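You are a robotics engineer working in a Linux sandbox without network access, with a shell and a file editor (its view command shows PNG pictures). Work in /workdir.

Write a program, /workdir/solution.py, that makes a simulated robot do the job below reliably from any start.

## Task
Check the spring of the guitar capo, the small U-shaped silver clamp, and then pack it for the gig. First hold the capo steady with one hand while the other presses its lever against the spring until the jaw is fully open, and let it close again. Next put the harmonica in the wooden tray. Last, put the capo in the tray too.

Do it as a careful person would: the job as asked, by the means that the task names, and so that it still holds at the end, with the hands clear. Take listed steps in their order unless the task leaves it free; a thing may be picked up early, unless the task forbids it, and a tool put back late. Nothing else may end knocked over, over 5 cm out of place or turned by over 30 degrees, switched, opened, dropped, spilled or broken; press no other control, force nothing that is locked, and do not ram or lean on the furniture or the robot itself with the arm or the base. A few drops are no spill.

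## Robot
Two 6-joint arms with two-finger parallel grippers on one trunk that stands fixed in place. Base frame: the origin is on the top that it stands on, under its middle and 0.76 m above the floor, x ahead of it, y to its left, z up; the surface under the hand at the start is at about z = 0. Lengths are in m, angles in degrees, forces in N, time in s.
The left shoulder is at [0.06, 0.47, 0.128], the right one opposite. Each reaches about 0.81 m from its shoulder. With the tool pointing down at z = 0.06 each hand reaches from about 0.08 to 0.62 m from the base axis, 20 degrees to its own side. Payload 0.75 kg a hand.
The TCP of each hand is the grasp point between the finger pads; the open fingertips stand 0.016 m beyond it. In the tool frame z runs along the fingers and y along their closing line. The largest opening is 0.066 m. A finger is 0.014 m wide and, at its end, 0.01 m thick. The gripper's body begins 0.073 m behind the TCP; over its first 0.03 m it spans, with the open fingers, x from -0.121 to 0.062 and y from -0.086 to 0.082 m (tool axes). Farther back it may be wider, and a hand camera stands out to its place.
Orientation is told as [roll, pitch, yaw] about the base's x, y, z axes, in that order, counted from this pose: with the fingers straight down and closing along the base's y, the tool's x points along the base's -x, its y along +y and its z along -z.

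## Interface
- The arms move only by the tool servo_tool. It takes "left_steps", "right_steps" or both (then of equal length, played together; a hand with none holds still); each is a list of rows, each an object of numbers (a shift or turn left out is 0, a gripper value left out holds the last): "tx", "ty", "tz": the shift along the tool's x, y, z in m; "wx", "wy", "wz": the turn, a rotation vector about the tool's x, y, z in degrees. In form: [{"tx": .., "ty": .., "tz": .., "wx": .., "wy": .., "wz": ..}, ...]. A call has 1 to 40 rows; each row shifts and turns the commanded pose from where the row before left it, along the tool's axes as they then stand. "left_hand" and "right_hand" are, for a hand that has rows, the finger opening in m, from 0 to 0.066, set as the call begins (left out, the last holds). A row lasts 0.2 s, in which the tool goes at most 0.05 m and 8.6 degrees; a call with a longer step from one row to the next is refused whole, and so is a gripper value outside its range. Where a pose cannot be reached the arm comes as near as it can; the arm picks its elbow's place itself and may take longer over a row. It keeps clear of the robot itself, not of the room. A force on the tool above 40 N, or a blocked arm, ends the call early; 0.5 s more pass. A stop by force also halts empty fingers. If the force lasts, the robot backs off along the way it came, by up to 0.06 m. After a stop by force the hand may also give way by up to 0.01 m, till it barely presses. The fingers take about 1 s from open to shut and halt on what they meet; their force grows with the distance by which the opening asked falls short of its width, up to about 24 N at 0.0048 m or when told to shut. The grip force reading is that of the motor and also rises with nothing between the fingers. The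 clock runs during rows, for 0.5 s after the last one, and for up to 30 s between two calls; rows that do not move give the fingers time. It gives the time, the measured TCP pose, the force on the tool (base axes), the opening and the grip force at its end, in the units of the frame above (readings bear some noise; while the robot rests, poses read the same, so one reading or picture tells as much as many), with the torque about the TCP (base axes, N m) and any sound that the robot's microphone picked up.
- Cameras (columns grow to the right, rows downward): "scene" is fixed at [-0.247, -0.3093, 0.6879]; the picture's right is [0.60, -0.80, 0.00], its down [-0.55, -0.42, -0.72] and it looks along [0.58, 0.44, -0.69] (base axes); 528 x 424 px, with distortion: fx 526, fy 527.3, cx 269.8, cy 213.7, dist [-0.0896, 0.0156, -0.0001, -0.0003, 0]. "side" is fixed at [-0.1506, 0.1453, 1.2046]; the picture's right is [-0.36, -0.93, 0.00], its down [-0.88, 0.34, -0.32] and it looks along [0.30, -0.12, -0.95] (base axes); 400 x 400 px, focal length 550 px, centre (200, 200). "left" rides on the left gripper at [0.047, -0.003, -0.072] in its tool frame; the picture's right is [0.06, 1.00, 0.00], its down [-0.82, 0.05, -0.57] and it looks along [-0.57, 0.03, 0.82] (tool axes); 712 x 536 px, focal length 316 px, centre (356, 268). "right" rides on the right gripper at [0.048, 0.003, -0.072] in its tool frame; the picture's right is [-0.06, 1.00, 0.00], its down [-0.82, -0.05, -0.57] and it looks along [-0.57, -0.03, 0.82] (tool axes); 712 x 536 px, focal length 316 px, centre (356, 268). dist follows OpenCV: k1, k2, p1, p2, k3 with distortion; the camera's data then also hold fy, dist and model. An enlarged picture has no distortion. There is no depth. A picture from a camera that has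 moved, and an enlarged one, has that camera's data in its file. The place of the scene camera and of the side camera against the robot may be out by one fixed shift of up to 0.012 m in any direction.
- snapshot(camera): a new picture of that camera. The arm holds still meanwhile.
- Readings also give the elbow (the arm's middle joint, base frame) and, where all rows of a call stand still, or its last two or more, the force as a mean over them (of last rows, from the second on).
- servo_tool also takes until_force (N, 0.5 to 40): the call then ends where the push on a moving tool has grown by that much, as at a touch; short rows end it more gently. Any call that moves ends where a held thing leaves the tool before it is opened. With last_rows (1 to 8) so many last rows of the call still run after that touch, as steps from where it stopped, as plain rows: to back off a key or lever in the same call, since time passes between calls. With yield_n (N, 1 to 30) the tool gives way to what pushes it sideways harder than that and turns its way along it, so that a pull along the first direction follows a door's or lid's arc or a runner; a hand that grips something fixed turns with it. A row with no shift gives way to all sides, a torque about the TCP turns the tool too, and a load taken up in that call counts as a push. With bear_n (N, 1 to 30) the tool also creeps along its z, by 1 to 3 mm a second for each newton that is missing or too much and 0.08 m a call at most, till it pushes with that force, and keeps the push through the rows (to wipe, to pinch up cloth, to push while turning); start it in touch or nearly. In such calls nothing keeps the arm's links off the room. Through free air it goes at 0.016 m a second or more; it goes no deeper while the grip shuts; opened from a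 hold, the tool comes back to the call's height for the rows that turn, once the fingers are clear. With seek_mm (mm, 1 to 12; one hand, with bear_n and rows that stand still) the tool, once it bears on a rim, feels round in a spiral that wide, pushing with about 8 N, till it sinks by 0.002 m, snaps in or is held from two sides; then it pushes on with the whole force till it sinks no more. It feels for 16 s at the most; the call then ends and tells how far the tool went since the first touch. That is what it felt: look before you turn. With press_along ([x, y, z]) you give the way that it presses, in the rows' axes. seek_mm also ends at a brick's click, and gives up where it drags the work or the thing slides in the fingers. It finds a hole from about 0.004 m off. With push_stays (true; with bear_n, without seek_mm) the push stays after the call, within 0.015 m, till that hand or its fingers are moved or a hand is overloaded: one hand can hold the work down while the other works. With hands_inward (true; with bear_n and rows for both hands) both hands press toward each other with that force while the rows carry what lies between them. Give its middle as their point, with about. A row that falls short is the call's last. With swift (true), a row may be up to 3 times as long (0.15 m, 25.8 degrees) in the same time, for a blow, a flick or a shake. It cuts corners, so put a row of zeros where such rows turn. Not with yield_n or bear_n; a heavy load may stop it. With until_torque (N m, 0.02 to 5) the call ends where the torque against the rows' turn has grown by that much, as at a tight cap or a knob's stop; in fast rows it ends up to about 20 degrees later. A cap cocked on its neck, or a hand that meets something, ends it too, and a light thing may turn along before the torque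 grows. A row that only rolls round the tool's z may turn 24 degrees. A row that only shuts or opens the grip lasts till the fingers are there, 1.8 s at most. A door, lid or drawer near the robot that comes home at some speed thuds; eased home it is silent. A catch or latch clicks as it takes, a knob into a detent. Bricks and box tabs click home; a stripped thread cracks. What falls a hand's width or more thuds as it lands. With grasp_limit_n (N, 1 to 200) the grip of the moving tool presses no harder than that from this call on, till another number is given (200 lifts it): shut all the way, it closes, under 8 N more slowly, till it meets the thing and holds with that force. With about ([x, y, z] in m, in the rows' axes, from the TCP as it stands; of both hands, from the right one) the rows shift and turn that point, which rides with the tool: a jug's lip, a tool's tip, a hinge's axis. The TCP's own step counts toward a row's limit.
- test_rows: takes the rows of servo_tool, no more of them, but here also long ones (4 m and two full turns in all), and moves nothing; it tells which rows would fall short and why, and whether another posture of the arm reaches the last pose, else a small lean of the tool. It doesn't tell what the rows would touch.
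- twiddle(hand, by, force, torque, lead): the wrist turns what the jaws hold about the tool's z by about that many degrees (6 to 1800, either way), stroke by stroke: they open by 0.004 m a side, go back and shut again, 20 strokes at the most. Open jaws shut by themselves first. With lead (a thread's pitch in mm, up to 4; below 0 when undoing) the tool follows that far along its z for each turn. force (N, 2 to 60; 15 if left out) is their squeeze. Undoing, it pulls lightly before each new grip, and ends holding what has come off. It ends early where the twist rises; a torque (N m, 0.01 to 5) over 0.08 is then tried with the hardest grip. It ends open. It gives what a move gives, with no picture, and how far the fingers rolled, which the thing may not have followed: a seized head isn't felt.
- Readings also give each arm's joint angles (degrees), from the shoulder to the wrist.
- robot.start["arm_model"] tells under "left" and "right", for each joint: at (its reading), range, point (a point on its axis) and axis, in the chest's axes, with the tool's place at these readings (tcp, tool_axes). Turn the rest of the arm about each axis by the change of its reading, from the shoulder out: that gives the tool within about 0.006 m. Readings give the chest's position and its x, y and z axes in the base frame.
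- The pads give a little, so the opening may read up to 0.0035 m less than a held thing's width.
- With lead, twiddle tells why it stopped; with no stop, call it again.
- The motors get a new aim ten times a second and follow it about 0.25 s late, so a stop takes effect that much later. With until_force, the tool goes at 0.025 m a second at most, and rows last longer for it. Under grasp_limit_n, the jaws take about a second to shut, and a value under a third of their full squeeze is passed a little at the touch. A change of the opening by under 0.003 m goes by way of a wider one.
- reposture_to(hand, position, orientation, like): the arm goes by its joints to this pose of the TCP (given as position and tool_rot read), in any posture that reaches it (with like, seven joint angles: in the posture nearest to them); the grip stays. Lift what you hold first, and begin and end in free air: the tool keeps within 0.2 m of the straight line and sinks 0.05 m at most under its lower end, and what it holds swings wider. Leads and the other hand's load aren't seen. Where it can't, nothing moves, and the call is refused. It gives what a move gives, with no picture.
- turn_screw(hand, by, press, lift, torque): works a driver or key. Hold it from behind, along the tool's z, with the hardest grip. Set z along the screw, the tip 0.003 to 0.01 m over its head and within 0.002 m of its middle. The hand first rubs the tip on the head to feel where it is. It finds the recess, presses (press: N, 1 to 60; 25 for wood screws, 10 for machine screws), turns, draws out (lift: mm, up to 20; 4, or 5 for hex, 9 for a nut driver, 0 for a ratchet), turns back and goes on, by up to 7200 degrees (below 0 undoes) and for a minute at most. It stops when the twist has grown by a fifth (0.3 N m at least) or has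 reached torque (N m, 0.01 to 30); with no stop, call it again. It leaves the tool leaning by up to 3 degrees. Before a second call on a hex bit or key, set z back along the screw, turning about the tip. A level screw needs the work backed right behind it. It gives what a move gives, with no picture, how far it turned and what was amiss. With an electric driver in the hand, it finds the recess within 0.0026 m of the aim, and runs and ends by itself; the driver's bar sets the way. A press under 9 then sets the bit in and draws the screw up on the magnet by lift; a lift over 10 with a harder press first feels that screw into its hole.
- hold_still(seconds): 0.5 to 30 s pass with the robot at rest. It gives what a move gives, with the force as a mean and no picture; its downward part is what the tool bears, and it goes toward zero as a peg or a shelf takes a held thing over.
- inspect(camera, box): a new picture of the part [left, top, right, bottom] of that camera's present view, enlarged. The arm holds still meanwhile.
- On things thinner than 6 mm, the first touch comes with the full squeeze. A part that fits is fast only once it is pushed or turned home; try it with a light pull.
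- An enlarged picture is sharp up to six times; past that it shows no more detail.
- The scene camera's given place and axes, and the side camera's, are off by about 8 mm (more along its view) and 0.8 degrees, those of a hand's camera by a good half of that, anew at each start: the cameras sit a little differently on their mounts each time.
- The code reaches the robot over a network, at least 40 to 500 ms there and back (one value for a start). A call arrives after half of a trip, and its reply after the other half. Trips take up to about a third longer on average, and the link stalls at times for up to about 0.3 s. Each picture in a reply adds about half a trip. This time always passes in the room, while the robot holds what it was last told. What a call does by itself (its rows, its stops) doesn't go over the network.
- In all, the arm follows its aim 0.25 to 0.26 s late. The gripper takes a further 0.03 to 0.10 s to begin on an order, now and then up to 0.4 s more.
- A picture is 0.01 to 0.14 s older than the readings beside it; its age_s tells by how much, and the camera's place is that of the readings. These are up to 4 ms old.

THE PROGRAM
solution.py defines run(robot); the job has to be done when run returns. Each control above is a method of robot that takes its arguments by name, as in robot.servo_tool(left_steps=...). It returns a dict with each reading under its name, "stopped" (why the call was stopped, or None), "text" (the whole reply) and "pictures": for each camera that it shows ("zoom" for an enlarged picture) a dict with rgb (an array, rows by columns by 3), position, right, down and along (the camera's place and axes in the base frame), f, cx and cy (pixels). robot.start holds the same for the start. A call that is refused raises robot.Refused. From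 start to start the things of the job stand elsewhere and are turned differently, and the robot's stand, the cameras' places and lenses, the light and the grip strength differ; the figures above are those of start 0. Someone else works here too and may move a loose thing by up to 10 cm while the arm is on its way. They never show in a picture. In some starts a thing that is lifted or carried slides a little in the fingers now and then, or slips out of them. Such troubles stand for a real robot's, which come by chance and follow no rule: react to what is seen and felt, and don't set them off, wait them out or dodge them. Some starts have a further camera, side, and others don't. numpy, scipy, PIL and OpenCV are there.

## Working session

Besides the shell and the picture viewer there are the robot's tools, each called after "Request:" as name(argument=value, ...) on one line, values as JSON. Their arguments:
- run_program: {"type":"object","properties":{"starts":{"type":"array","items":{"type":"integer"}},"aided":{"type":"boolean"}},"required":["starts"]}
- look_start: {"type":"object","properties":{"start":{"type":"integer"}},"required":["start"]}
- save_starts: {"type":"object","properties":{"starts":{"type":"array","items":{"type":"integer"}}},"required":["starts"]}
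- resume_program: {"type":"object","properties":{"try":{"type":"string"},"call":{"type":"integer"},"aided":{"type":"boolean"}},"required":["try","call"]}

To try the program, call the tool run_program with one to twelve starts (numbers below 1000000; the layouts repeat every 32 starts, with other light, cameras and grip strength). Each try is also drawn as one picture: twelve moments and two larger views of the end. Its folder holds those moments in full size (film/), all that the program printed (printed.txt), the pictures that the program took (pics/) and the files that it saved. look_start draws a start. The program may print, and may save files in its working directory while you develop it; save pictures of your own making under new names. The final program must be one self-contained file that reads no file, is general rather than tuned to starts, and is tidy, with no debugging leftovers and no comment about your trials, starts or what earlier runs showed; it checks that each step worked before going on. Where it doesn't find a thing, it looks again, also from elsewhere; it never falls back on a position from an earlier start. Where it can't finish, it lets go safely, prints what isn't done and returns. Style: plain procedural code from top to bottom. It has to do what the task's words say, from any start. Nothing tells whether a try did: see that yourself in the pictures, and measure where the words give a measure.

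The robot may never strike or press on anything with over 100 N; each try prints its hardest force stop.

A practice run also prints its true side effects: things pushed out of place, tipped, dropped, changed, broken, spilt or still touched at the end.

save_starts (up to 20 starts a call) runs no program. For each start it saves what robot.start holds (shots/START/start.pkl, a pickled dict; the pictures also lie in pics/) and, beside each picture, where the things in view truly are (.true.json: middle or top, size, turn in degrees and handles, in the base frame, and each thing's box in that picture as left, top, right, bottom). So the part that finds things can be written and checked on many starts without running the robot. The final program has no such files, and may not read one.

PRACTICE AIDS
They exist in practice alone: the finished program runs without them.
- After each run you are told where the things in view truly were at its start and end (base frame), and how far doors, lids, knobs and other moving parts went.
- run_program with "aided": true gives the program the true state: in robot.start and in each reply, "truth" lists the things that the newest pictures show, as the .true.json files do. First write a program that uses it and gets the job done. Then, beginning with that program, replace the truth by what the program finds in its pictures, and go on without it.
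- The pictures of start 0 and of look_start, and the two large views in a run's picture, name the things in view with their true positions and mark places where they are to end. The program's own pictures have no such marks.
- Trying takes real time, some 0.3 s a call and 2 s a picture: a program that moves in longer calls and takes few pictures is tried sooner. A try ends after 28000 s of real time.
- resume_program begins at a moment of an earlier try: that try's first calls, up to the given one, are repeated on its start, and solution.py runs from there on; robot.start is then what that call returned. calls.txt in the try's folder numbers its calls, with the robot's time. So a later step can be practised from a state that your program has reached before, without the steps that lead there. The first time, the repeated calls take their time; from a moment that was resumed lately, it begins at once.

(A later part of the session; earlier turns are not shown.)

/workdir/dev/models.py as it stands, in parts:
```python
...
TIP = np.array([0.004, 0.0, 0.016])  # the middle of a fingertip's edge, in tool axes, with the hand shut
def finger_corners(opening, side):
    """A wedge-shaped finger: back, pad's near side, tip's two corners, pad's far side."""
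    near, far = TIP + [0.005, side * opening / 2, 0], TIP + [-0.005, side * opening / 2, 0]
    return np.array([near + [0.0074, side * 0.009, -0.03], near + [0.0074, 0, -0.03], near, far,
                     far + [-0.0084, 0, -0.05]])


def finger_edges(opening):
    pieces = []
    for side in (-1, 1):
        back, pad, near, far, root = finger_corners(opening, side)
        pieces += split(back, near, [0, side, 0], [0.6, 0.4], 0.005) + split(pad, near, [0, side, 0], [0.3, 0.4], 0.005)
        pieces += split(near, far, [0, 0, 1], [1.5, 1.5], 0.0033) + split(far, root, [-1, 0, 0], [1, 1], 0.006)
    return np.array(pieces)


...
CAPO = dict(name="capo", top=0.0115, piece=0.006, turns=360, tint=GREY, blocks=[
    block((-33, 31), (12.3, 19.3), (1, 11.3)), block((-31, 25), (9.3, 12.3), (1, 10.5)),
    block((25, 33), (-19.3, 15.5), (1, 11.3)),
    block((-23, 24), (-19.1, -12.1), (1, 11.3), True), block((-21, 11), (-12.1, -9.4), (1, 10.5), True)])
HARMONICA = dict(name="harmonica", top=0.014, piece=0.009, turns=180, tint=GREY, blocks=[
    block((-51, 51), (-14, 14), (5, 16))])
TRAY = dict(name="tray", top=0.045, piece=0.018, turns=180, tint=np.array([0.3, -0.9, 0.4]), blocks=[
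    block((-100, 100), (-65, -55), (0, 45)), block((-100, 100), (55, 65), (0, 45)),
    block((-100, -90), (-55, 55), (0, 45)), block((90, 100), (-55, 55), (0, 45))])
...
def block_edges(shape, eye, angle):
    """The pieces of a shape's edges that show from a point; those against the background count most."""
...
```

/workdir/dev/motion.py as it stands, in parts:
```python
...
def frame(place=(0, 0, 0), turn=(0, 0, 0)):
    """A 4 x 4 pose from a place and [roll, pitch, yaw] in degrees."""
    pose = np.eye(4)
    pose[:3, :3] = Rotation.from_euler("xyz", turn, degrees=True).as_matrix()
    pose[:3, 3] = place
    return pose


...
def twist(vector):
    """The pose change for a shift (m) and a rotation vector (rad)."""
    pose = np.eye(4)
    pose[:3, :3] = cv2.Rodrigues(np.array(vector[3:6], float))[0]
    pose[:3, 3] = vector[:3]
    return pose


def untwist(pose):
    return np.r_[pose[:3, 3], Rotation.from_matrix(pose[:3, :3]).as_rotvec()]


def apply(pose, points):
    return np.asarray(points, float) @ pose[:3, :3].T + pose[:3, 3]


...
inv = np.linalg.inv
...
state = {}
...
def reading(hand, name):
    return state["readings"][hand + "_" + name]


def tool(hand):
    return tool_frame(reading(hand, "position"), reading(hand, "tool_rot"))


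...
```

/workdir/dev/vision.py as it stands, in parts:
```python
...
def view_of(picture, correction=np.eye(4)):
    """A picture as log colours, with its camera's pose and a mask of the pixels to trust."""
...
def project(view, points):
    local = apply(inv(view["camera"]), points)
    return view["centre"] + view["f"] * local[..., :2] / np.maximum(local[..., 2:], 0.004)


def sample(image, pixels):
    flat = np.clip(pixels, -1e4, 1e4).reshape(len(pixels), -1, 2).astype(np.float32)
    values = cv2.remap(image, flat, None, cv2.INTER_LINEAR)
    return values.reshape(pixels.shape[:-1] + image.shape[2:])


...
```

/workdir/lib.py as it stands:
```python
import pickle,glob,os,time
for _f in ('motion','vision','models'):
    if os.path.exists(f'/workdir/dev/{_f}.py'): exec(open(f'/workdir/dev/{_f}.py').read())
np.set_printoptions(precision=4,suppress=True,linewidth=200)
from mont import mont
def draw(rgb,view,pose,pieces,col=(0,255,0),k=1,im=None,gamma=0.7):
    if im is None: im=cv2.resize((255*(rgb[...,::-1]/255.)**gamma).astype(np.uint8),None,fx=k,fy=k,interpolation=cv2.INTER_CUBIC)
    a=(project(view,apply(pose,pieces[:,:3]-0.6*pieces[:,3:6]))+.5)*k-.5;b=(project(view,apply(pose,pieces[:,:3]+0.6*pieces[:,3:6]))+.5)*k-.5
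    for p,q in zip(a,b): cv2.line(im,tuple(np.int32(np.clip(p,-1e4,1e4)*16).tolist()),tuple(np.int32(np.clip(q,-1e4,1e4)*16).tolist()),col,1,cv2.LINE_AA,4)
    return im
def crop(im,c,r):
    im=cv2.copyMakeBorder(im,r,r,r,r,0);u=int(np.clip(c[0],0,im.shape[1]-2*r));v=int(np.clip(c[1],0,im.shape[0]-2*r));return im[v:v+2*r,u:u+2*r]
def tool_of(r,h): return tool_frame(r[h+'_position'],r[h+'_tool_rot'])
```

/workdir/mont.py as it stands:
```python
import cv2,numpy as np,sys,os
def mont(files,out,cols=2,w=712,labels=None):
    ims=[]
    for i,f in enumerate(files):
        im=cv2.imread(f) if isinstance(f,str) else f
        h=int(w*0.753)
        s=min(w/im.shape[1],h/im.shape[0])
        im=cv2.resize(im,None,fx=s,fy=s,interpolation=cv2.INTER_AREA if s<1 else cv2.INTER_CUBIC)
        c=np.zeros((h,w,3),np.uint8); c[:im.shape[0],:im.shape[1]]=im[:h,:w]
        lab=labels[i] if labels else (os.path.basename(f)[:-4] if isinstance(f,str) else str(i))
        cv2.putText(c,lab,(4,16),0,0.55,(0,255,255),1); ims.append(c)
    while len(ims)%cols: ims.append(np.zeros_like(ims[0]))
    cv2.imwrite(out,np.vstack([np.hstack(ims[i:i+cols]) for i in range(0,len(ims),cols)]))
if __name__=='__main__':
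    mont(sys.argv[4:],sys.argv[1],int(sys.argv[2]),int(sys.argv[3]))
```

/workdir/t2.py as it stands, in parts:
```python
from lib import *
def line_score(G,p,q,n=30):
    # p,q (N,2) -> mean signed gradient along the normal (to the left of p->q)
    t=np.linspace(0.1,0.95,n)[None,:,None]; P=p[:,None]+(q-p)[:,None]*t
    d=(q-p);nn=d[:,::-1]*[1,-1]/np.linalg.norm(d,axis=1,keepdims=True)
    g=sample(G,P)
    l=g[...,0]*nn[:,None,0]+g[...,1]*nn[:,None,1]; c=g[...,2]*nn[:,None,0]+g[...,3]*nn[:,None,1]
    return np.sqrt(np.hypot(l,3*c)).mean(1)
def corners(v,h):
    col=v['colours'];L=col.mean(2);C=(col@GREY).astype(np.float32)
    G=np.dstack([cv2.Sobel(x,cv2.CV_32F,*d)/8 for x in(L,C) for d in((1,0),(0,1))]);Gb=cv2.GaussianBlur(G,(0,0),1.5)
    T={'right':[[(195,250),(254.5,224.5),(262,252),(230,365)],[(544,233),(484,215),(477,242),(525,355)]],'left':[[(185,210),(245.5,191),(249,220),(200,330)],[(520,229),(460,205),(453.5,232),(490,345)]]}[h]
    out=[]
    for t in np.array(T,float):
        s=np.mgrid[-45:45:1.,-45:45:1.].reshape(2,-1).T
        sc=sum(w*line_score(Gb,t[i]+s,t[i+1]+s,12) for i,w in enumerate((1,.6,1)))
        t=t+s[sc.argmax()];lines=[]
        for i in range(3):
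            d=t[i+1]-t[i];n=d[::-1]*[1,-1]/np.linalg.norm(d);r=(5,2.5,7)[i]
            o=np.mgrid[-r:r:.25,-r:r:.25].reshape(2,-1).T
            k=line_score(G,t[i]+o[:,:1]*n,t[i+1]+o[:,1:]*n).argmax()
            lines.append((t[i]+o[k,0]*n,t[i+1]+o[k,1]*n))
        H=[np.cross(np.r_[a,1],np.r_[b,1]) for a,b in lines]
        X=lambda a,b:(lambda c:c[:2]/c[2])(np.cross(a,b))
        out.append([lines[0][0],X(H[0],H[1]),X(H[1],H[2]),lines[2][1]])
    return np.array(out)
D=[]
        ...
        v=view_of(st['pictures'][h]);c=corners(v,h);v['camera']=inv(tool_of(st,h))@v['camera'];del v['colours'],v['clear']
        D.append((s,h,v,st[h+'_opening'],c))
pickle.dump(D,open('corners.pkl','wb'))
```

```bash
cd /workdir; cat > dev/find.py <<'E'

# ---------------------------------------------------------------- finding things

LYING = [0.012, 0.012, 0.012, 0.05, 0.05, 0.15, 1e-6]  # how far a thing on the table may be from its guess


def calibrate(hand, picture):
    """Set the hand camera's place so that the fingertips lie where the picture shows them."""
    view, pieces = view_of(picture), finger_edges(reading(hand, "opening"))
    fits = []
    for shift in np.r_[np.zeros((1, 3)), np.eye(3), -np.eye(3)] * 0.006:
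        fits.append(fit(view, lambda eye, angle: pieces, tool(hand) @ frame(shift), [0.005] * 3 + [0.008] * 3 + [1e-6],
                        GREY, [0.0016, 0.0008, 0.0004, 0.0002]))
    pose, _, match, _ = max(fits, key=lambda found: found[2])
    if match > state[hand].get("calibrated", 0):
        state[hand].update(calibrated=match, correction=inv(view["camera"]) @ tool(hand) @ inv(pose) @ view["camera"])


def hand_view(hand, picture):
    """A hand camera's picture with the fingers masked out."""
    view = view_of(picture, state[hand]["correction"])
    for side in (-1, 1):
        back, _, near, far, root = finger_corners(reading(hand, "opening"), side)
        outline = [near, far, root + 0.6 * (root - far), back + 0.6 * (back - near), back + [0.004, side * 0.08, -0.015],
                   root + [0, side * 0.08, -0.02]]
        hull = cv2.convexHull(project(view, apply(tool(hand), outline)).astype(np.int32))
        cv2.fillConvexPoly(view["clear"], hull, 0)
    view["clear"] = cv2.erode(view["clear"], np.ones((5, 5)))
    return view


def candidates(view, shape, centre, radius, count):
    """Places on the table around a point where the picture looks most like the shape seen from above."""
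    cell = shape["piece"] / 4
    pieces = block_edges(shape, np.array([0, 0, 10.0]), 0)
    pieces = pieces[(pieces[:, 9] > 0.5) & (np.abs(pieces[:, 5]) < 1e-6)]
    rim = int(np.abs(pieces[:, :2]).max() / cell) + 2
    size = int(radius / cell) + rim
    grid = np.mgrid[-size:size + 1, -size:size + 1, :1][..., 0].transpose(1, 2, 0) * cell
    found = []
    for yaw in np.arange(0, shape["turns"], 6):
        plane = frame([centre[0], centre[1], shape["top"]], [0, 0, yaw])
        pixels = project(view, apply(plane, grid))
        colours = sample(view["colours"], pixels)
        flat = np.dstack([colours @ shape["tint"] / 0.06, colours.mean(axis=2) / 0.25]).astype(np.float32)
        clear = cv2.erode(sample(view["clear"], pixels), np.ones((5, 5))) > 0.99
        strength = {}
        for axis in (0, 1):
            step = cv2.GaussianBlur(flat, (0, 0), sigmaX=(2.0, 0.8)[axis], sigmaY=(0.8, 2.0)[axis])
            step = 2.5 * np.gradient(step, axis=axis)
            for sign in (-1, 1):
                value = np.log1p(np.maximum(sign * step[..., 0], 0) ** 2) + 0.4 * np.log1p(step[..., 1] ** 2)
                strength[axis, sign] = cv2.dilate(np.minimum(value, 2.0) * clear, np.ones((2, 2)))
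        score = np.zeros((2 * (size - rim) + 1,) * 2, np.float32)
        for piece in pieces:
            axis, (i, j) = int(abs(piece[7]) > abs(piece[6])), rim + np.rint(piece[:2] / cell).astype(int)
            score += strength[axis, int(np.sign(piece[6 + axis]))][i:i + len(score), j:j + len(score)]
        peaks = np.argwhere(score == cv2.dilate(score, np.ones((9, 9))))
        for i, j in peaks[np.argsort(-score[tuple(peaks.T)])[:count]]:
            found.append((score[i, j] / len(pieces), plane @ frame(grid[i + rim, j + rim] - [0, 0, shape["top"]])))
    chosen = []
    for score, pose in sorted(found, key=lambda entry: -entry[0]):
        apart = [untwist(inv(other) @ pose) for other in chosen]
        if len(chosen) < count and all(np.linalg.norm(a[:3]) > 2 * shape["piece"] or 0.4 < abs(a[5]) for a in apart):
            chosen.append(pose)
    return chosen


def refine(view, shape, pose, spread, scales=(0.5, 0.25, 0.12, 0.06), angle=0.0):
    blurs = [scale * shape["piece"] for scale in scales]
    return fit(view, lambda eye, bend: block_edges(shape, eye, bend), pose, spread, shape["tint"], blurs, angle)
E
sed -i "s/('motion','vision','models')/('motion','vision','models','find')/" lib.py
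cat >> lib.py <<'E'
def load(run):
    L=pickle.load(open(run+'/log.pkl','rb'));state.update(left={},right={})
    for l in L:
        if 'correction' not in state[l['hand']]: state['readings']=l['readings'];calibrate(l['hand'],l['pic'])
    for l in L: state['readings']=l['readings'];l['view']=hand_view(l['hand'],l['pic'])
    return L
def tr(l,name):
    for x in l['truth']:
        if x['name']==name and 'centre' in x: return frame(x['centre'][:2]+[0],[0,0,x['yaw']])
NAMES={'capo':'guitar capo','harmonica':'harmonica','tray':'wooden tray'}
def show(l,shape,pose,angle=0,r=110,k=2,col=(0,255,0)):
    v=l['view'];p=block_edges(shape,apply(inv(pose),v['camera'][:3,3]),angle)
    im=draw(l['pic']['rgb'],v,pose,p,col,k);return crop(im,project(v,pose[:3,3])*k,r*k)
E
cat > t5.py <<'E'
from lib import *
ims=[]
L=load('runs/006_start11')
for l in L[:9]:
    im=(255*(l['pic']['rgb'][...,::-1]/255.)**.5).astype(np.uint8);m=l['view']['clear']
    im[(cv2.dilate(m,np.ones((3,3)))-m)>0]=(0,255,0);ims.append(im)
mont([ims[i] for i in (0,1,4,5)],'pics/m.png',2,600)
E
python3 t5.py
```

```text
(no output)
```

View /workdir/pics/m.png

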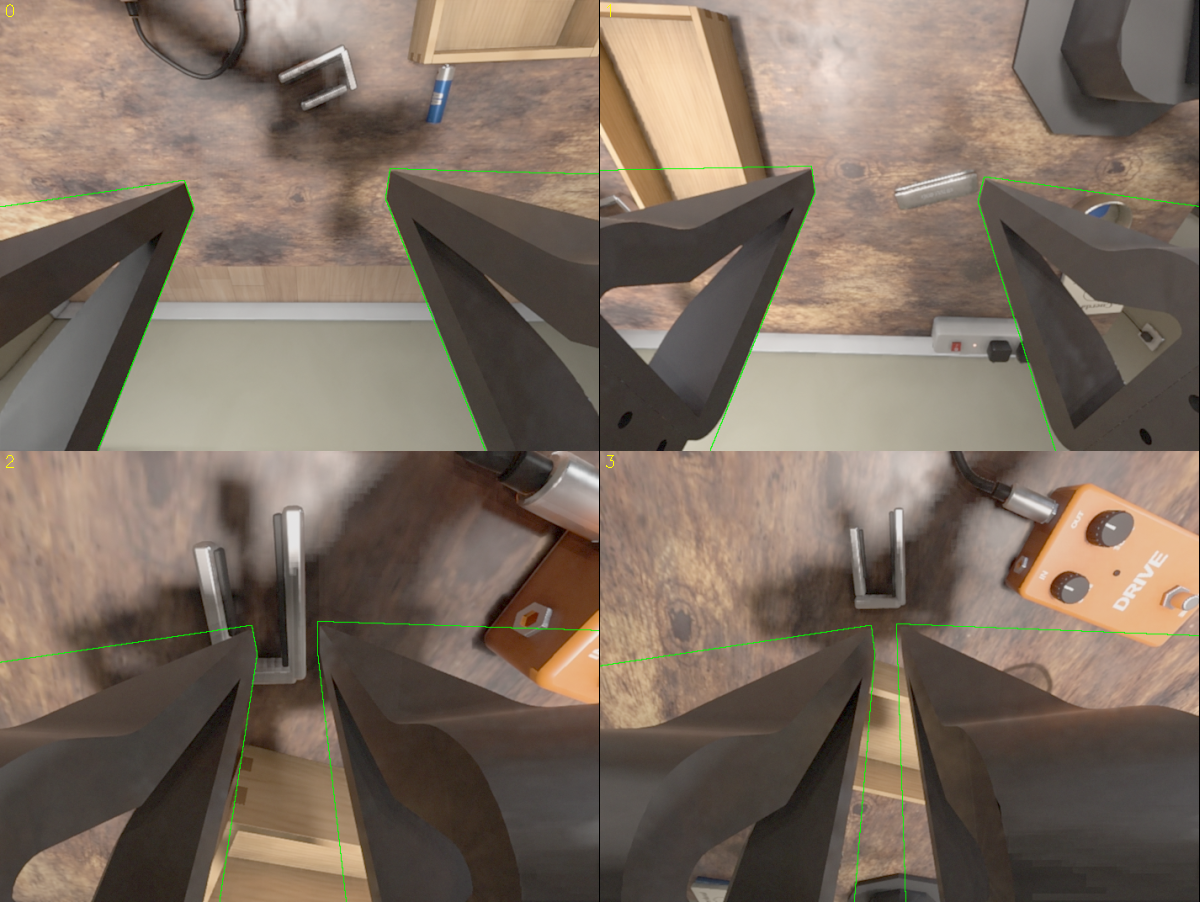

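```bash
cd /workdir; cat > t6.py <<'E'
from lib import *
from scipy.optimize import least_squares
from scipy.sparse import lil_matrix
src=open('t2.py').read();exec(src[src.index('def line_score'):src.index('def corners')])
D0=pickle.load(open('corners.pkl','rb'));D=[(i,)+d[1:] for i,d in enumerate(D0)];n=len(D)
for run in sorted(glob.glob('runs/006*')):
    L=load(run)
    for l in L:
        h=l['hand'];o=l['readings'][h+'_opening'];T=tool_of(l['readings'],h);v=l['view']
        col=v['colours'];G=np.dstack([cv2.Sobel(x,cv2.CV_32F,*d)/8 for x in(col.mean(2),(col@GREY).astype(np.float32)) for d in((1,0),(0,1))])
        out=[]
        for side in(-1,1):
            b,p,ne,fa,ro=finger_corners(o,side)
            t=project(v,apply(T,[ne+(b-ne)*.6,ne,fa,fa+(ro-fa)*.8]));lines=[]
            for i in range(3):
                d=t[i+1]-t[i];nn=d[::-1]*[1,-1]/np.linalg.norm(d);r=(4,5,14)[i]
                oo=np.mgrid[-r:r:.25,-r:r:.25].reshape(2,-1).T
                k=line_score(G,t[i]+oo[:,:1]*nn,t[i+1]+oo[:,1:]*nn).argmax()
                lines.append((t[i]+oo[k,0]*nn,t[i+1]+oo[k,1]*nn))
            H=[np.cross(np.r_[a,1],np.r_[b,1]) for a,b in lines];X=lambda a,b:(lambda c:c[:2]/c[2])(np.cross(a,b))
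            out.append([lines[0][0],X(H[0],H[1]),X(H[1],H[2]),lines[2][1]])
        w=view_of(l['pic']);w['camera']=inv(T)@w['camera'];del w['colours'],w['clear']
        D.append((n+(h=='left'),h,w,o,np.array(out)))
    n+=2
def res1(d,P,e):
    s,h,v,o,c=d;w,x0,z0,sl,back,sl2,y0,sy=P;r=[]
    for k,sg in enumerate((-1,1)):
        y=sg*(o/2+y0)
        A=np.array([x0+w,y,z0]);B=np.array([x0-w,y,z0])
        u=project(v,apply(twist(e),[A+np.array([sl,sg*back,-1])*.02,A,B,B+np.array([-sl2,sg*sy,-1])*.04,A+np.array([sl,sg*sy,-1])*.02]))
        cr=lambda a,b,p:((b-a)[0]*(p-a)[1]-(b-a)[1]*(p-a)[0])/np.linalg.norm(b-a)
        r+=[*(u[1]-c[k,1]),*(u[2]-c[k,2]),min(cr(u[0],u[1],c[k,0]),cr(u[4],u[1],c[k,0]),key=abs),cr(u[2],u[3],c[k,3])]
    return np.array(r)/.6
N=len(D);S=lil_matrix((12*N+6*n,8+6*n))
for i,d in enumerate(D): S[12*i:12*i+12,:8]=1;S[12*i:12*i+12,8+6*d[0]:14+6*d[0]]=1
for i in range(6*n): S[12*N+i,8+i]=1
P=np.array([.005,.0039,.016,.24,.3,.17,0,0]);sp=np.tile([.004]*3+[.006]*3,n)
r=least_squares(lambda x:np.concatenate([res1(d,x[:8],x[8+6*d[0]:14+6*d[0]]) for d in D]+[x[8:]/sp]),np.r_[P,np.zeros(6*n)],jac_sparsity=S,loss='soft_l1',x_scale=np.r_[.001,.001,.001,.02,.05,.02,.001,.02,np.full(6*n,.003)],max_nfev=60)
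print(r.x[:8]);F=r.fun[:12*N].reshape(N,12)*.6;E=r.x[8:].reshape(-1,6);print(E.mean(0)*1e3,E.std(0)*1e3)
for d,f in zip(D,F):
    if d[3]<.06: print(d[0],d[3],np.round(f,1))
E
time python3 t6.py
```

```text
[0.0051 0.0036 0.0165 0.1998 0.4681 0.3432 0.     0.0931]
[-0.0272 -0.2059  0.0449  0.2426  0.0673 -0.44  ] [3.7275 2.9464 4.4755 1.0241 0.532  1.3073]
64 0.0218 [-0.2 -0.2 -0.6  0.9  1.9 -0.5  1.4 -0.3  1.8 -1.6  0.1  0.2]
64 0.0093 [   -1.3     1.4    -0.3    -1.6    -0.2     0.3    -0.3     3.    -95.  -1873.2    -0.1     3.1]
65 0.0278 [-0.1 -0.   0.4 -3.  -0.8  0.8 -1.5 -0.  -1.5 -0.1  1.4 -1.3]
65 0.0278 [-1.4  1.4 -2.   4.  -1.3 -0.4 -3.2  1.4 -1.9  4.2  2.9 -1.8]
66 0.0227 [-3.6  1.5 -0.2 -4.7  0.2 -0.6  0.1  0.6  1.   3.   0.1  3. ]
66 0.0103 [ -0.4   1.1  -0.6  -0.    0.2   0.7   0.1   2.7  11.2 215.8   0.7  -0.1]
67 0.0279 [-1.5  1.9 -1.4 -1.4 -0.2 -2.1 -1.9  0.5 -1.5  0.4  1.4 -2.9]
67 0.0279 [-0.7  2.7 -0.9  0.9 -0.1 -1.2 -1.1  0.3 -0.9 -0.2  0.9 -1.7]
68 0.0223 [-1.1  1.8 -0.7  2.1  0.6 -0.3 -0.1  0.9 -0.3 -3.6 -1.  -0.7]
68 0.01 [ 1.2 -0.1  1.1  0.5  0.9  0.9  0.7  1.3  0.1 -2.7 -1.6 -0.1]
69 0.0281 [ 0.9 -0.9  0.6 -0.9 -1.3  0.4  0.6 -0.2  1.1  0.1 -0.2  0.7]
69 0.0281 [ 0.2  2.4  0.9  0.7 -1.7  1.1  0.7  1.2  1.   0.8  1.   0.2]
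70 0.0228 [-0.6  0.1 -0.9 -0.1 -0.4  0.5  1.4  1.1  1.5  0.6  0.6  1.1]
70 0.0106 [-1.  -0.3 -0.6 -1.7 -0.2  0.4 -0.1 -0.3  0.8  2.9  0.4  0.1]
71 0.0282 [-0.6 -0.8 -0.2 -3.7  0.8 -1.1  0.6 -1.4  0.1 -3.6 -0.3  0.1]
71 0.0282 [-1.3  0.6 -1.2 -1.6  0.8 -1.9 -0.4 -0.2 -0.4 -0.3 -0.1 -1. ]
72 0.0223 [ 0.   2.3 -0.1 -2.  -0.6  0.8  0.1  2.9 -0.5 -3.   0.2 -1.6]
72 0.0102 [-0.1  0.3  0.8 -1.1  0.1  1.5 -0.2  0.2  0.8  3.9 -0.3  0.1]
73 0.0279 [ 3.6  0.1  3.4 -3.2 -1.7  3.8  2.4 -0.7  2.3 -0.7 -0.3  2.3]
73 0.0279 [ 2.6  1.   2.2  0.3 -2.4  2.7  1.3  1.3  1.5  1.2  0.3  1.5]
real	1m3.137s
user	1m1.576s
sys	0m0.728s
```

```bash
cd /workdir; python3 - <<'E'
import re
s=open('dev/models.py').read()
a=s.index('TIP =');b=s.index('def finger_edges')
s=s[:a]+'''TIP = np.array([0.0036, 0.0, 0.0165])  # the middle of a fingertip's edge, in tool axes, with the hand shut


def finger_corners(opening, side):
    """A wedge-shaped finger: back, pad's near side, tip's two corners, pad's far side."""
    corners = [[0.0111, 0.014, -0.03], [0.0111, 0.0028, -0.03], [0.0051, 0, 0], [-0.0051, 0, 0], [-0.0222, 0.0046, -0.05]]
    return TIP + (np.array(corners) + [0, opening / 2, 0]) * [1, side, 1]


'''+s[b:]
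open('dev/models.py','w').write(s)
s=open('dev/find.py').read()
s=s.replace('''[near, far, root + 0.6 * (root - far), back + 0.6 * (back - near), back + [0.004, side * 0.08, -0.015],
                   root + [0, side * 0.08, -0.02]]''','''[near, far, root + 0.4 * (root - far), back, back + [0.002, side * 0.1, -0.035],
                   root + [0, side * 0.1, -0.02]]''')
open('dev/find.py','w').write(s)
E
python3 t5.py; cat > t7.py <<'E'
from lib import *
import sys
shape={'capo':CAPO,'harmonica':HARMONICA,'tray':TRAY}[sys.argv[1]];ims=[];labs=[]
for run in sorted(glob.glob('runs/006*')):
    for l in load(run):
        if not((l['tag'],l['hand'])==('survey','right' if shape is CAPO else 'left') and shape is not TRAY or l['tag'][:4]==shape['name'][:4]): continue
        T=tr(l,NAMES[shape['name']]);t=time.time();v=l['view']
        if T is None: T=frame([.22,.08,0])
        far=l['tag'] in('survey','tray high')
        cs=candidates(v,shape,({'capo':(.38,-.12),'harmonica':(.23,.26),'tray':(.2,.03)}[shape['name']] if far else T[:2,3]),.2 if far else .1,4);t1=time.time()
        R=[refine(v,shape,c,LYING) for c in cs]
        k=int(np.argmax([r[2] for r in R]));e=untwist(inv(T)@R[k][0])
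        print(run[9:],l['tag'],k,[(round(r[2],2),round(r[3],2)) for r in R],np.round(e[:3]*1e3,1),np.round(np.degrees(e[3:]),1),'%.1f %.1f'%(t1-t,time.time()-t1))
        ims.append(show(l,shape,R[k][0],r=110 if shape is not TRAY else 220));labs.append(run[9:]+l['tag'])
mont(ims,'pics/m2.png',4 if shape is CAPO else 3,450 if shape is CAPO else 500,labs)
E
python3 t7.py capo
```

```text
start11 survey 0 [(np.float64(0.94), np.float64(1.0)), (np.float64(0.73), np.float64(1.0)), (np.float64(0.64), np.float64(1.0)), (np.float64(0.58), np.float64(1.0))] [ 8.9 -3.4 -6.4] [-2.7  0.7 -3.3] 2.6 1.1
start11 capo high 0 [(np.float64(0.88), np.float64(1.0)), (np.float64(0.56), np.float64(1.0)), (np.float64(0.31), np.float64(1.0)), (np.float64(0.5), np.float64(1.0))] [10.8  3.5 -5.1] [-1.5 -3.6 -3. ] 1.1 1.2
start11 capo low 3 [(np.float64(0.78), np.float64(1.0)), (np.float64(0.51), np.float64(1.0)), (np.float64(0.52), np.float64(1.0)), (np.float64(0.78), np.float64(1.0))] [ 7.3  2.9 -4.2] [-1.3 -4.4 -2.7] 1.2 1.1
start11 capo narrow 2 [(np.float64(0.84), np.float64(0.78)), (np.float64(0.71), np.float64(0.75)), (np.float64(0.85), np.float64(0.77)), (np.float64(0.37), np.float64(0.65))] [ 7.2  2.7 -3.5] [ 1.7 -1.9 -2.5] 1.1 1.1
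start14 survey 0 [(np.float64(0.94), np.float64(1.0)), (np.float64(0.67), np.float64(1.0)), (np.float64(0.36), np.float64(1.0)), (np.float64(0.36), np.float64(1.0))] [ 15.1   3.2 -20.1] [1.  2.4 3.1] 2.7 1.2
start14 capo high 0 [(np.float64(0.91), np.float64(0.94)), (np.float64(0.73), np.float64(0.87)), (np.float64(0.64), np.float64(1.0)), (np.float64(0.39), np.float64(1.0))] [ 9.7  9.6 -1.2] [ 1.5 -2.1  3.4] 1.2 1.1
start14 capo low 0 [(np.float64(0.97), np.float64(0.83)), (np.float64(0.73), np.float64(0.83)), (np.float64(0.37), np.float64(1.0)), (np.float64(0.4), np.float64(1.0))] [ 5.8 11.  -3.5] [0.9 1.  3.6] 1.1 1.3
start14 capo narrow 0 [(np.float64(0.94), np.float64(0.84)), (np.float64(0.74), np.float64(0.79)), (np.float64(0.39), np.float64(1.0)), (np.float64(0.33), np.float64(1.0))] [ 5.2 10.7 -2.9] [1.4 1.  3.7] 1.2 1.3
start23 survey 0 [(np.float64(0.94), np.float64(1.0)), (np.float64(0.67), np.float64(0.76)), (np.float64(0.71), np.float64(1.0)), (np.float64(0.4), np.float64(0.7))] [-14.4 -12.2  -1.6] [-2.2  0.8 -0.8] 2.9 1.1
start23 capo high 3 [(np.float64(0.98), np.float64(1.0)), (np.float64(0.71), np.float64(1.0)), (np.float64(0.7), np.float64(1.0)), (np.float64(0.99), np.float64(1.0))] [ -1.2 -12.8  -2.5] [-3.1 -0.5 -2.5] 1.2 1.1
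start23 capo low 2 [(np.float64(0.92), np.float64(1.0)), (np.float64(0.66), np.float64(1.0)), (np.float64(0.95), np.float64(1.0)), (np.float64(0.92), np.float64(1.0))] [ 2.6 -6.5 -4.6] [-3.1 -0.2 -2.4] 1.2 1.2
start23 capo narrow 0 [(np.float64(0.98), np.float64(0.8)), (np.float64(0.78), np.float64(0.78)), (np.float64(0.58), np.float64(0.86)), (np.float64(0.6), np.float64(0.92))] [ 2.4 -6.7 -4.8] [-2.4  0.4 -2.3] 1.2 1.2
start24 survey 0 [(np.float64(0.91), np.float64(0.97)), (np.float64(0.69), np.float64(0.94)), (np.float64(0.43), np.float64(1.0)), (np.float64(0.52), np.float64(0.79))] [  7.8  -6.4 -13.8] [-0.9  0.6 -2.5] 3.1 1.1
start24 capo high 0 [(np.float64(0.99), np.float64(1.0)), (np.float64(0.7), np.float64(1.0)), (np.float64(0.96), np.float64(1.0)), (np.float64(0.44), np.float64(1.0))] [-1.2 -7.7 -4.2] [-0.9  2.2 -3.7] 1.2 1.1
start24 capo low 0 [(np.float64(0.9), np.float64(0.81)), (np.float64(0.62), np.float64(0.8)), (np.float64(0.9), np.float64(0.81)), (np.float64(0.5), np.float64(0.85))] [-0.6 -1.6 -5.9] [ 1.5  2.3 -3.7] 1.4 1.2
start24 capo narrow 0 [(np.float64(0.86), np.float64(0.36)), (np.float64(0.67), np.float64(0.38)), (np.float64(0.3), np.float64(0.64)), (np.float64(0.39), np.float64(0.46))] [ 1.5 -1.2 -7.2] [ 0.2 -0.6 -4.3] 1.2 1.2
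start7 survey 0 [(np.float64(0.96), np.float64(0.89)), (np.float64(0.38), np.float64(1.0)), (np.float64(0.8), np.float64(0.84)), (np.float64(0.44), np.float64(1.0))] [ -6.2  10.2 -13.8] [-2.7 -0.   1.1] 2.4 1.0
start7 capo high 0 [(np.float64(0.97), np.float64(1.0)), (np.float64(0.63), np.float64(1.0)), (np.float64(0.97), np.float64(1.0)), (np.float64(0.43), np.float64(1.0))] [ 1.5  7.6 -5.6] [ 2.2 -1.5 -1.7] 1.2 1.2
start7 capo low 0 [(np.float64(0.9), np.float64(0.54)), (np.float64(0.42), np.float64(0.62)), (np.float64(0.74), np.float64(0.48)), (np.float64(0.54), np.float64(0.51))] [ 1.   8.4 -6.4] [ 3.6 -1.1 -1.7] 1.0 1.2
start7 capo narrow 0 [(np.float64(0.94), np.float64(0.68)), (np.float64(0.75), np.float64(0.58)), (np.float64(0.94), np.float64(0.68)), (np.float64(0.35), np.float64(0.8))] [ 0.6  5.5 -9.7] [ 0.5 -0.6 -1.6] 1.3 1.4
```

View /workdir/pics/m2.png

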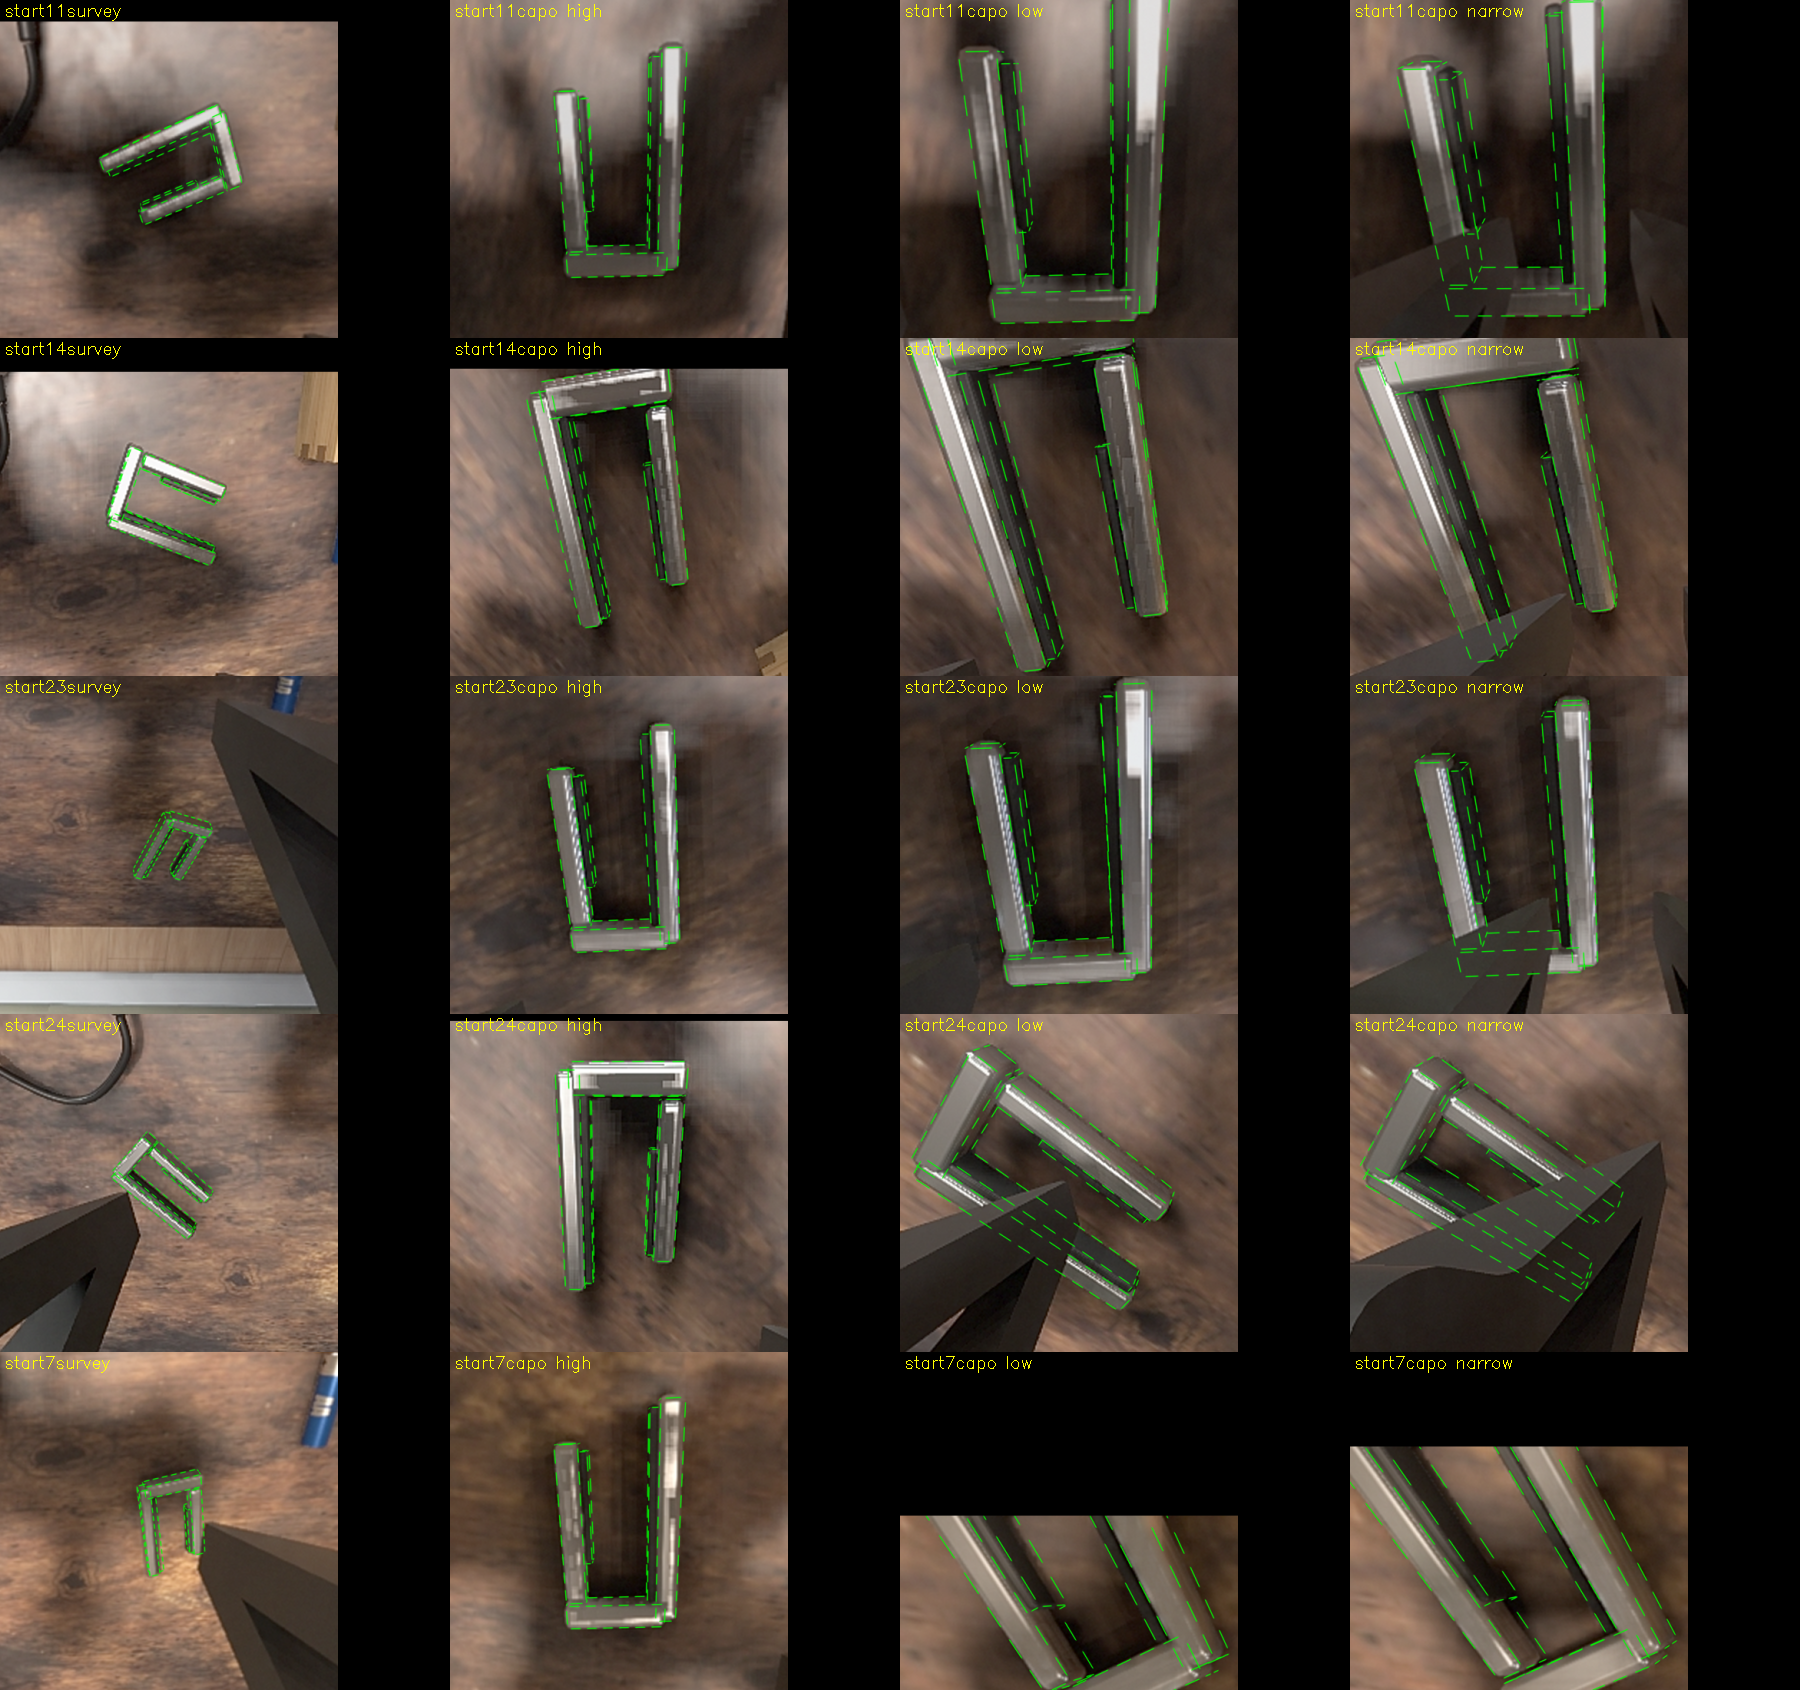

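```bash
cd /workdir; sed -i 's/\[(round(r\[2\],2),round(r\[3\],2)) for r in R\]/" ".join("%.2f\/%.1f"%r[2:4] for r in R)/' t7.py; python3 t7.py harmonica; cp pics/m2.png pics/m3.png; python3 t7.py tray; python3 - <<'E'
import cv2,numpy as np
a=cv2.imread('/workdir/pics/m3.png');b=cv2.imread('/workdir/pics/m2.png')
f=lambda im:np.hstack([im[:,i*500:i*500+376] for i in range(3)])
cv2.imwrite('/workdir/pics/m.png',cv2.resize(np.hstack([f(a),f(b)]),None,fx=.8,fy=.8,interpolation=cv2.INTER_AREA))
E
```

```text
start11 survey 0 1.00/1.0 0.60/1.0 0.41/1.0 1.00/1.0 [ -9.5 -20.1  -6.5] [1.4 0.  1.9] 0.7 0.5
start11 harm high 3 0.79/1.0 0.48/1.0 0.78/1.0 0.80/1.0 [ -7.  -11.   -7.6] [ 0.1 -0.1 -1. ] 0.4 0.5
start11 harm low 2 0.97/1.0 0.72/1.0 0.97/1.0 0.72/1.0 [-9.2 -2.2 -9.1] [ 0.2  3.8 -1.1] 0.4 0.5
start14 survey 0 0.85/0.8 0.32/1.0 0.55/1.0 0.61/1.0 [ 13.2 -22.5 -26.1] [-2.2  0.2  0.8] 0.8 0.4
start14 harm high 3 0.82/1.0 0.53/1.0 0.51/1.0 0.84/1.0 [ -2.4 -18.8 -15.6] [-2.3 -0.3  0.4] 0.4 0.5
start14 harm low 2 0.88/1.0 0.75/0.7 0.88/1.0 0.49/1.0 [ -4.2 -13.5  -7.1] [-2.2  3.6 -0.7] 0.4 0.5
start23 survey 0 0.99/1.0 0.51/1.0 0.35/1.0 0.99/1.0 [13.9 -5.9 -8.3] [ -2.    1.1 177.1] 0.8 0.6
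start23 harm high 0 0.83/1.0 0.40/1.0 0.48/0.8 0.25/1.0 [  3.2   3.5 -16.4] [  0.5   0.3 178.2] 0.4 0.5
start23 harm low 1 0.89/1.0 0.90/1.0 0.53/1.0 0.28/1.0 [ 7.2  1.5 -8.7] [-0.6 -1.8 -2.7] 0.4 0.5
start24 survey 0 0.93/1.0 0.60/1.0 0.37/0.9 0.93/1.0 [  3.6  -6.4 -13.7] [  -0.1   -2.6 -179.6] 0.8 0.4
start24 harm high 3 0.86/1.0 0.85/1.0 0.63/1.0 0.87/1.0 [ 5.2 -6.5 -9.4] [   2.9   -0.6 -179. ] 0.4 0.4
start24 harm low 2 0.86/1.0 0.65/1.0 0.86/1.0 0.85/1.0 [  1.6  -3.2 -12.1] [  -0.7   -0.9 -178.7] 0.4 0.4
start7 survey 0 0.91/1.0 0.67/1.0 0.34/1.0 0.64/1.0 [-8.3  9.1 -5.9] [  0.4   0.4 179.8] 0.7 0.5
start7 harm high 0 0.75/1.0 0.62/1.0 0.43/1.0 0.50/0.9 [ -0.6   4.7 -25.7] [  0.7  -0.3 178. ] 0.4 0.4
start7 harm low 3 0.88/1.0 0.67/1.0 0.88/1.0 0.90/1.0 [ 13.7   4.6 -16.3] [  0.8   0.1 178.3] 0.4 0.5
start11 tray high 0 0.71/0.9 0.70/0.9 0.49/1.0 0.42/1.0 [ 17.3 -14.8  -2. ] [-1.8 -3.4  1.6] 0.5 1.3
start11 tray mid 3 0.54/0.8 0.25/0.7 0.69/0.4 0.69/0.4 [ 13.1 -10.1  -0.2] [   0.2    0.8 -177.5] 0.4 1.1
start11 tray low 2 0.36/0.4 0.30/0.3 0.67/0.3 0.35/0.6 [ 8.7 -9.1 -1.9] [-0.9 -1.9  1.4] 0.3 1.4
start14 tray high 1 0.73/1.0 0.74/1.0 0.40/1.0 0.40/1.0 [ 9.  15.9 -2.2] [   1.3    3.5 -178.4] 0.5 1.1
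start14 tray mid 1 0.48/0.9 0.78/0.5 0.78/0.5 0.20/0.7 [17.2 17.4 -9.6] [-1.7 -1.8  1.1] 0.3 1.2
start14 tray low 0 0.68/0.3 0.67/0.3 0.54/0.7 0.36/0.4 [ 8.6 10.  -0.2] [ 1.  -1.7  0.2] 0.3 1.5
start23 tray high 0 0.69/0.9 0.69/0.9 0.50/1.0 0.44/1.0 [ 2.1 -1.5 -0.4] [ -0.2   0.4 177.2] 0.4 1.3
start23 tray mid 1 0.50/0.7 0.77/0.4 0.77/0.4 0.37/0.6 [ 3.8  0.8 -0.8] [ -2.   -0.9 177.4] 0.3 1.3
start23 tray low 1 0.74/0.3 0.75/0.3 0.28/0.4 0.33/0.4 [ 3.2 -1.2 -1.1] [ 0.1 -0.5 -2.4] 0.5 1.6
start24 tray high 1 0.71/0.9 0.71/0.9 0.48/1.0 0.47/1.0 [-10.   -6.1   1.2] [  3.    3.3 179.9] 0.5 1.1
start24 tray mid 2 0.49/0.8 0.69/0.4 0.75/0.4 0.32/0.7 [-5.7 -3.1 -2.1] [-0.1  0.2 -0.3] 0.3 1.1
start24 tray low 1 0.71/0.3 0.72/0.3 0.36/0.4 0.71/0.3 [-5.4 -0.1 -2. ] [-0.8  0.7  1.2] 0.3 1.6
start7 tray high 0 0.75/1.0 0.74/1.0 0.45/0.9 0.41/1.0 [5.2 0.9 0.7] [-0.3 -0.7 -0.5] 0.4 1.1
start7 tray mid 3 0.76/0.5 0.44/0.9 0.72/0.5 0.76/0.5 [10.6  0.6 -7.9] [-3.9 -1.2 -0.7] 0.2 1.0
start7 tray low 2 0.29/0.4 0.53/0.6 0.71/0.4 0.70/0.4 [ 1.  -3.7  1.5] [ -1.    1.1 178.8] 0.2 1.4
```

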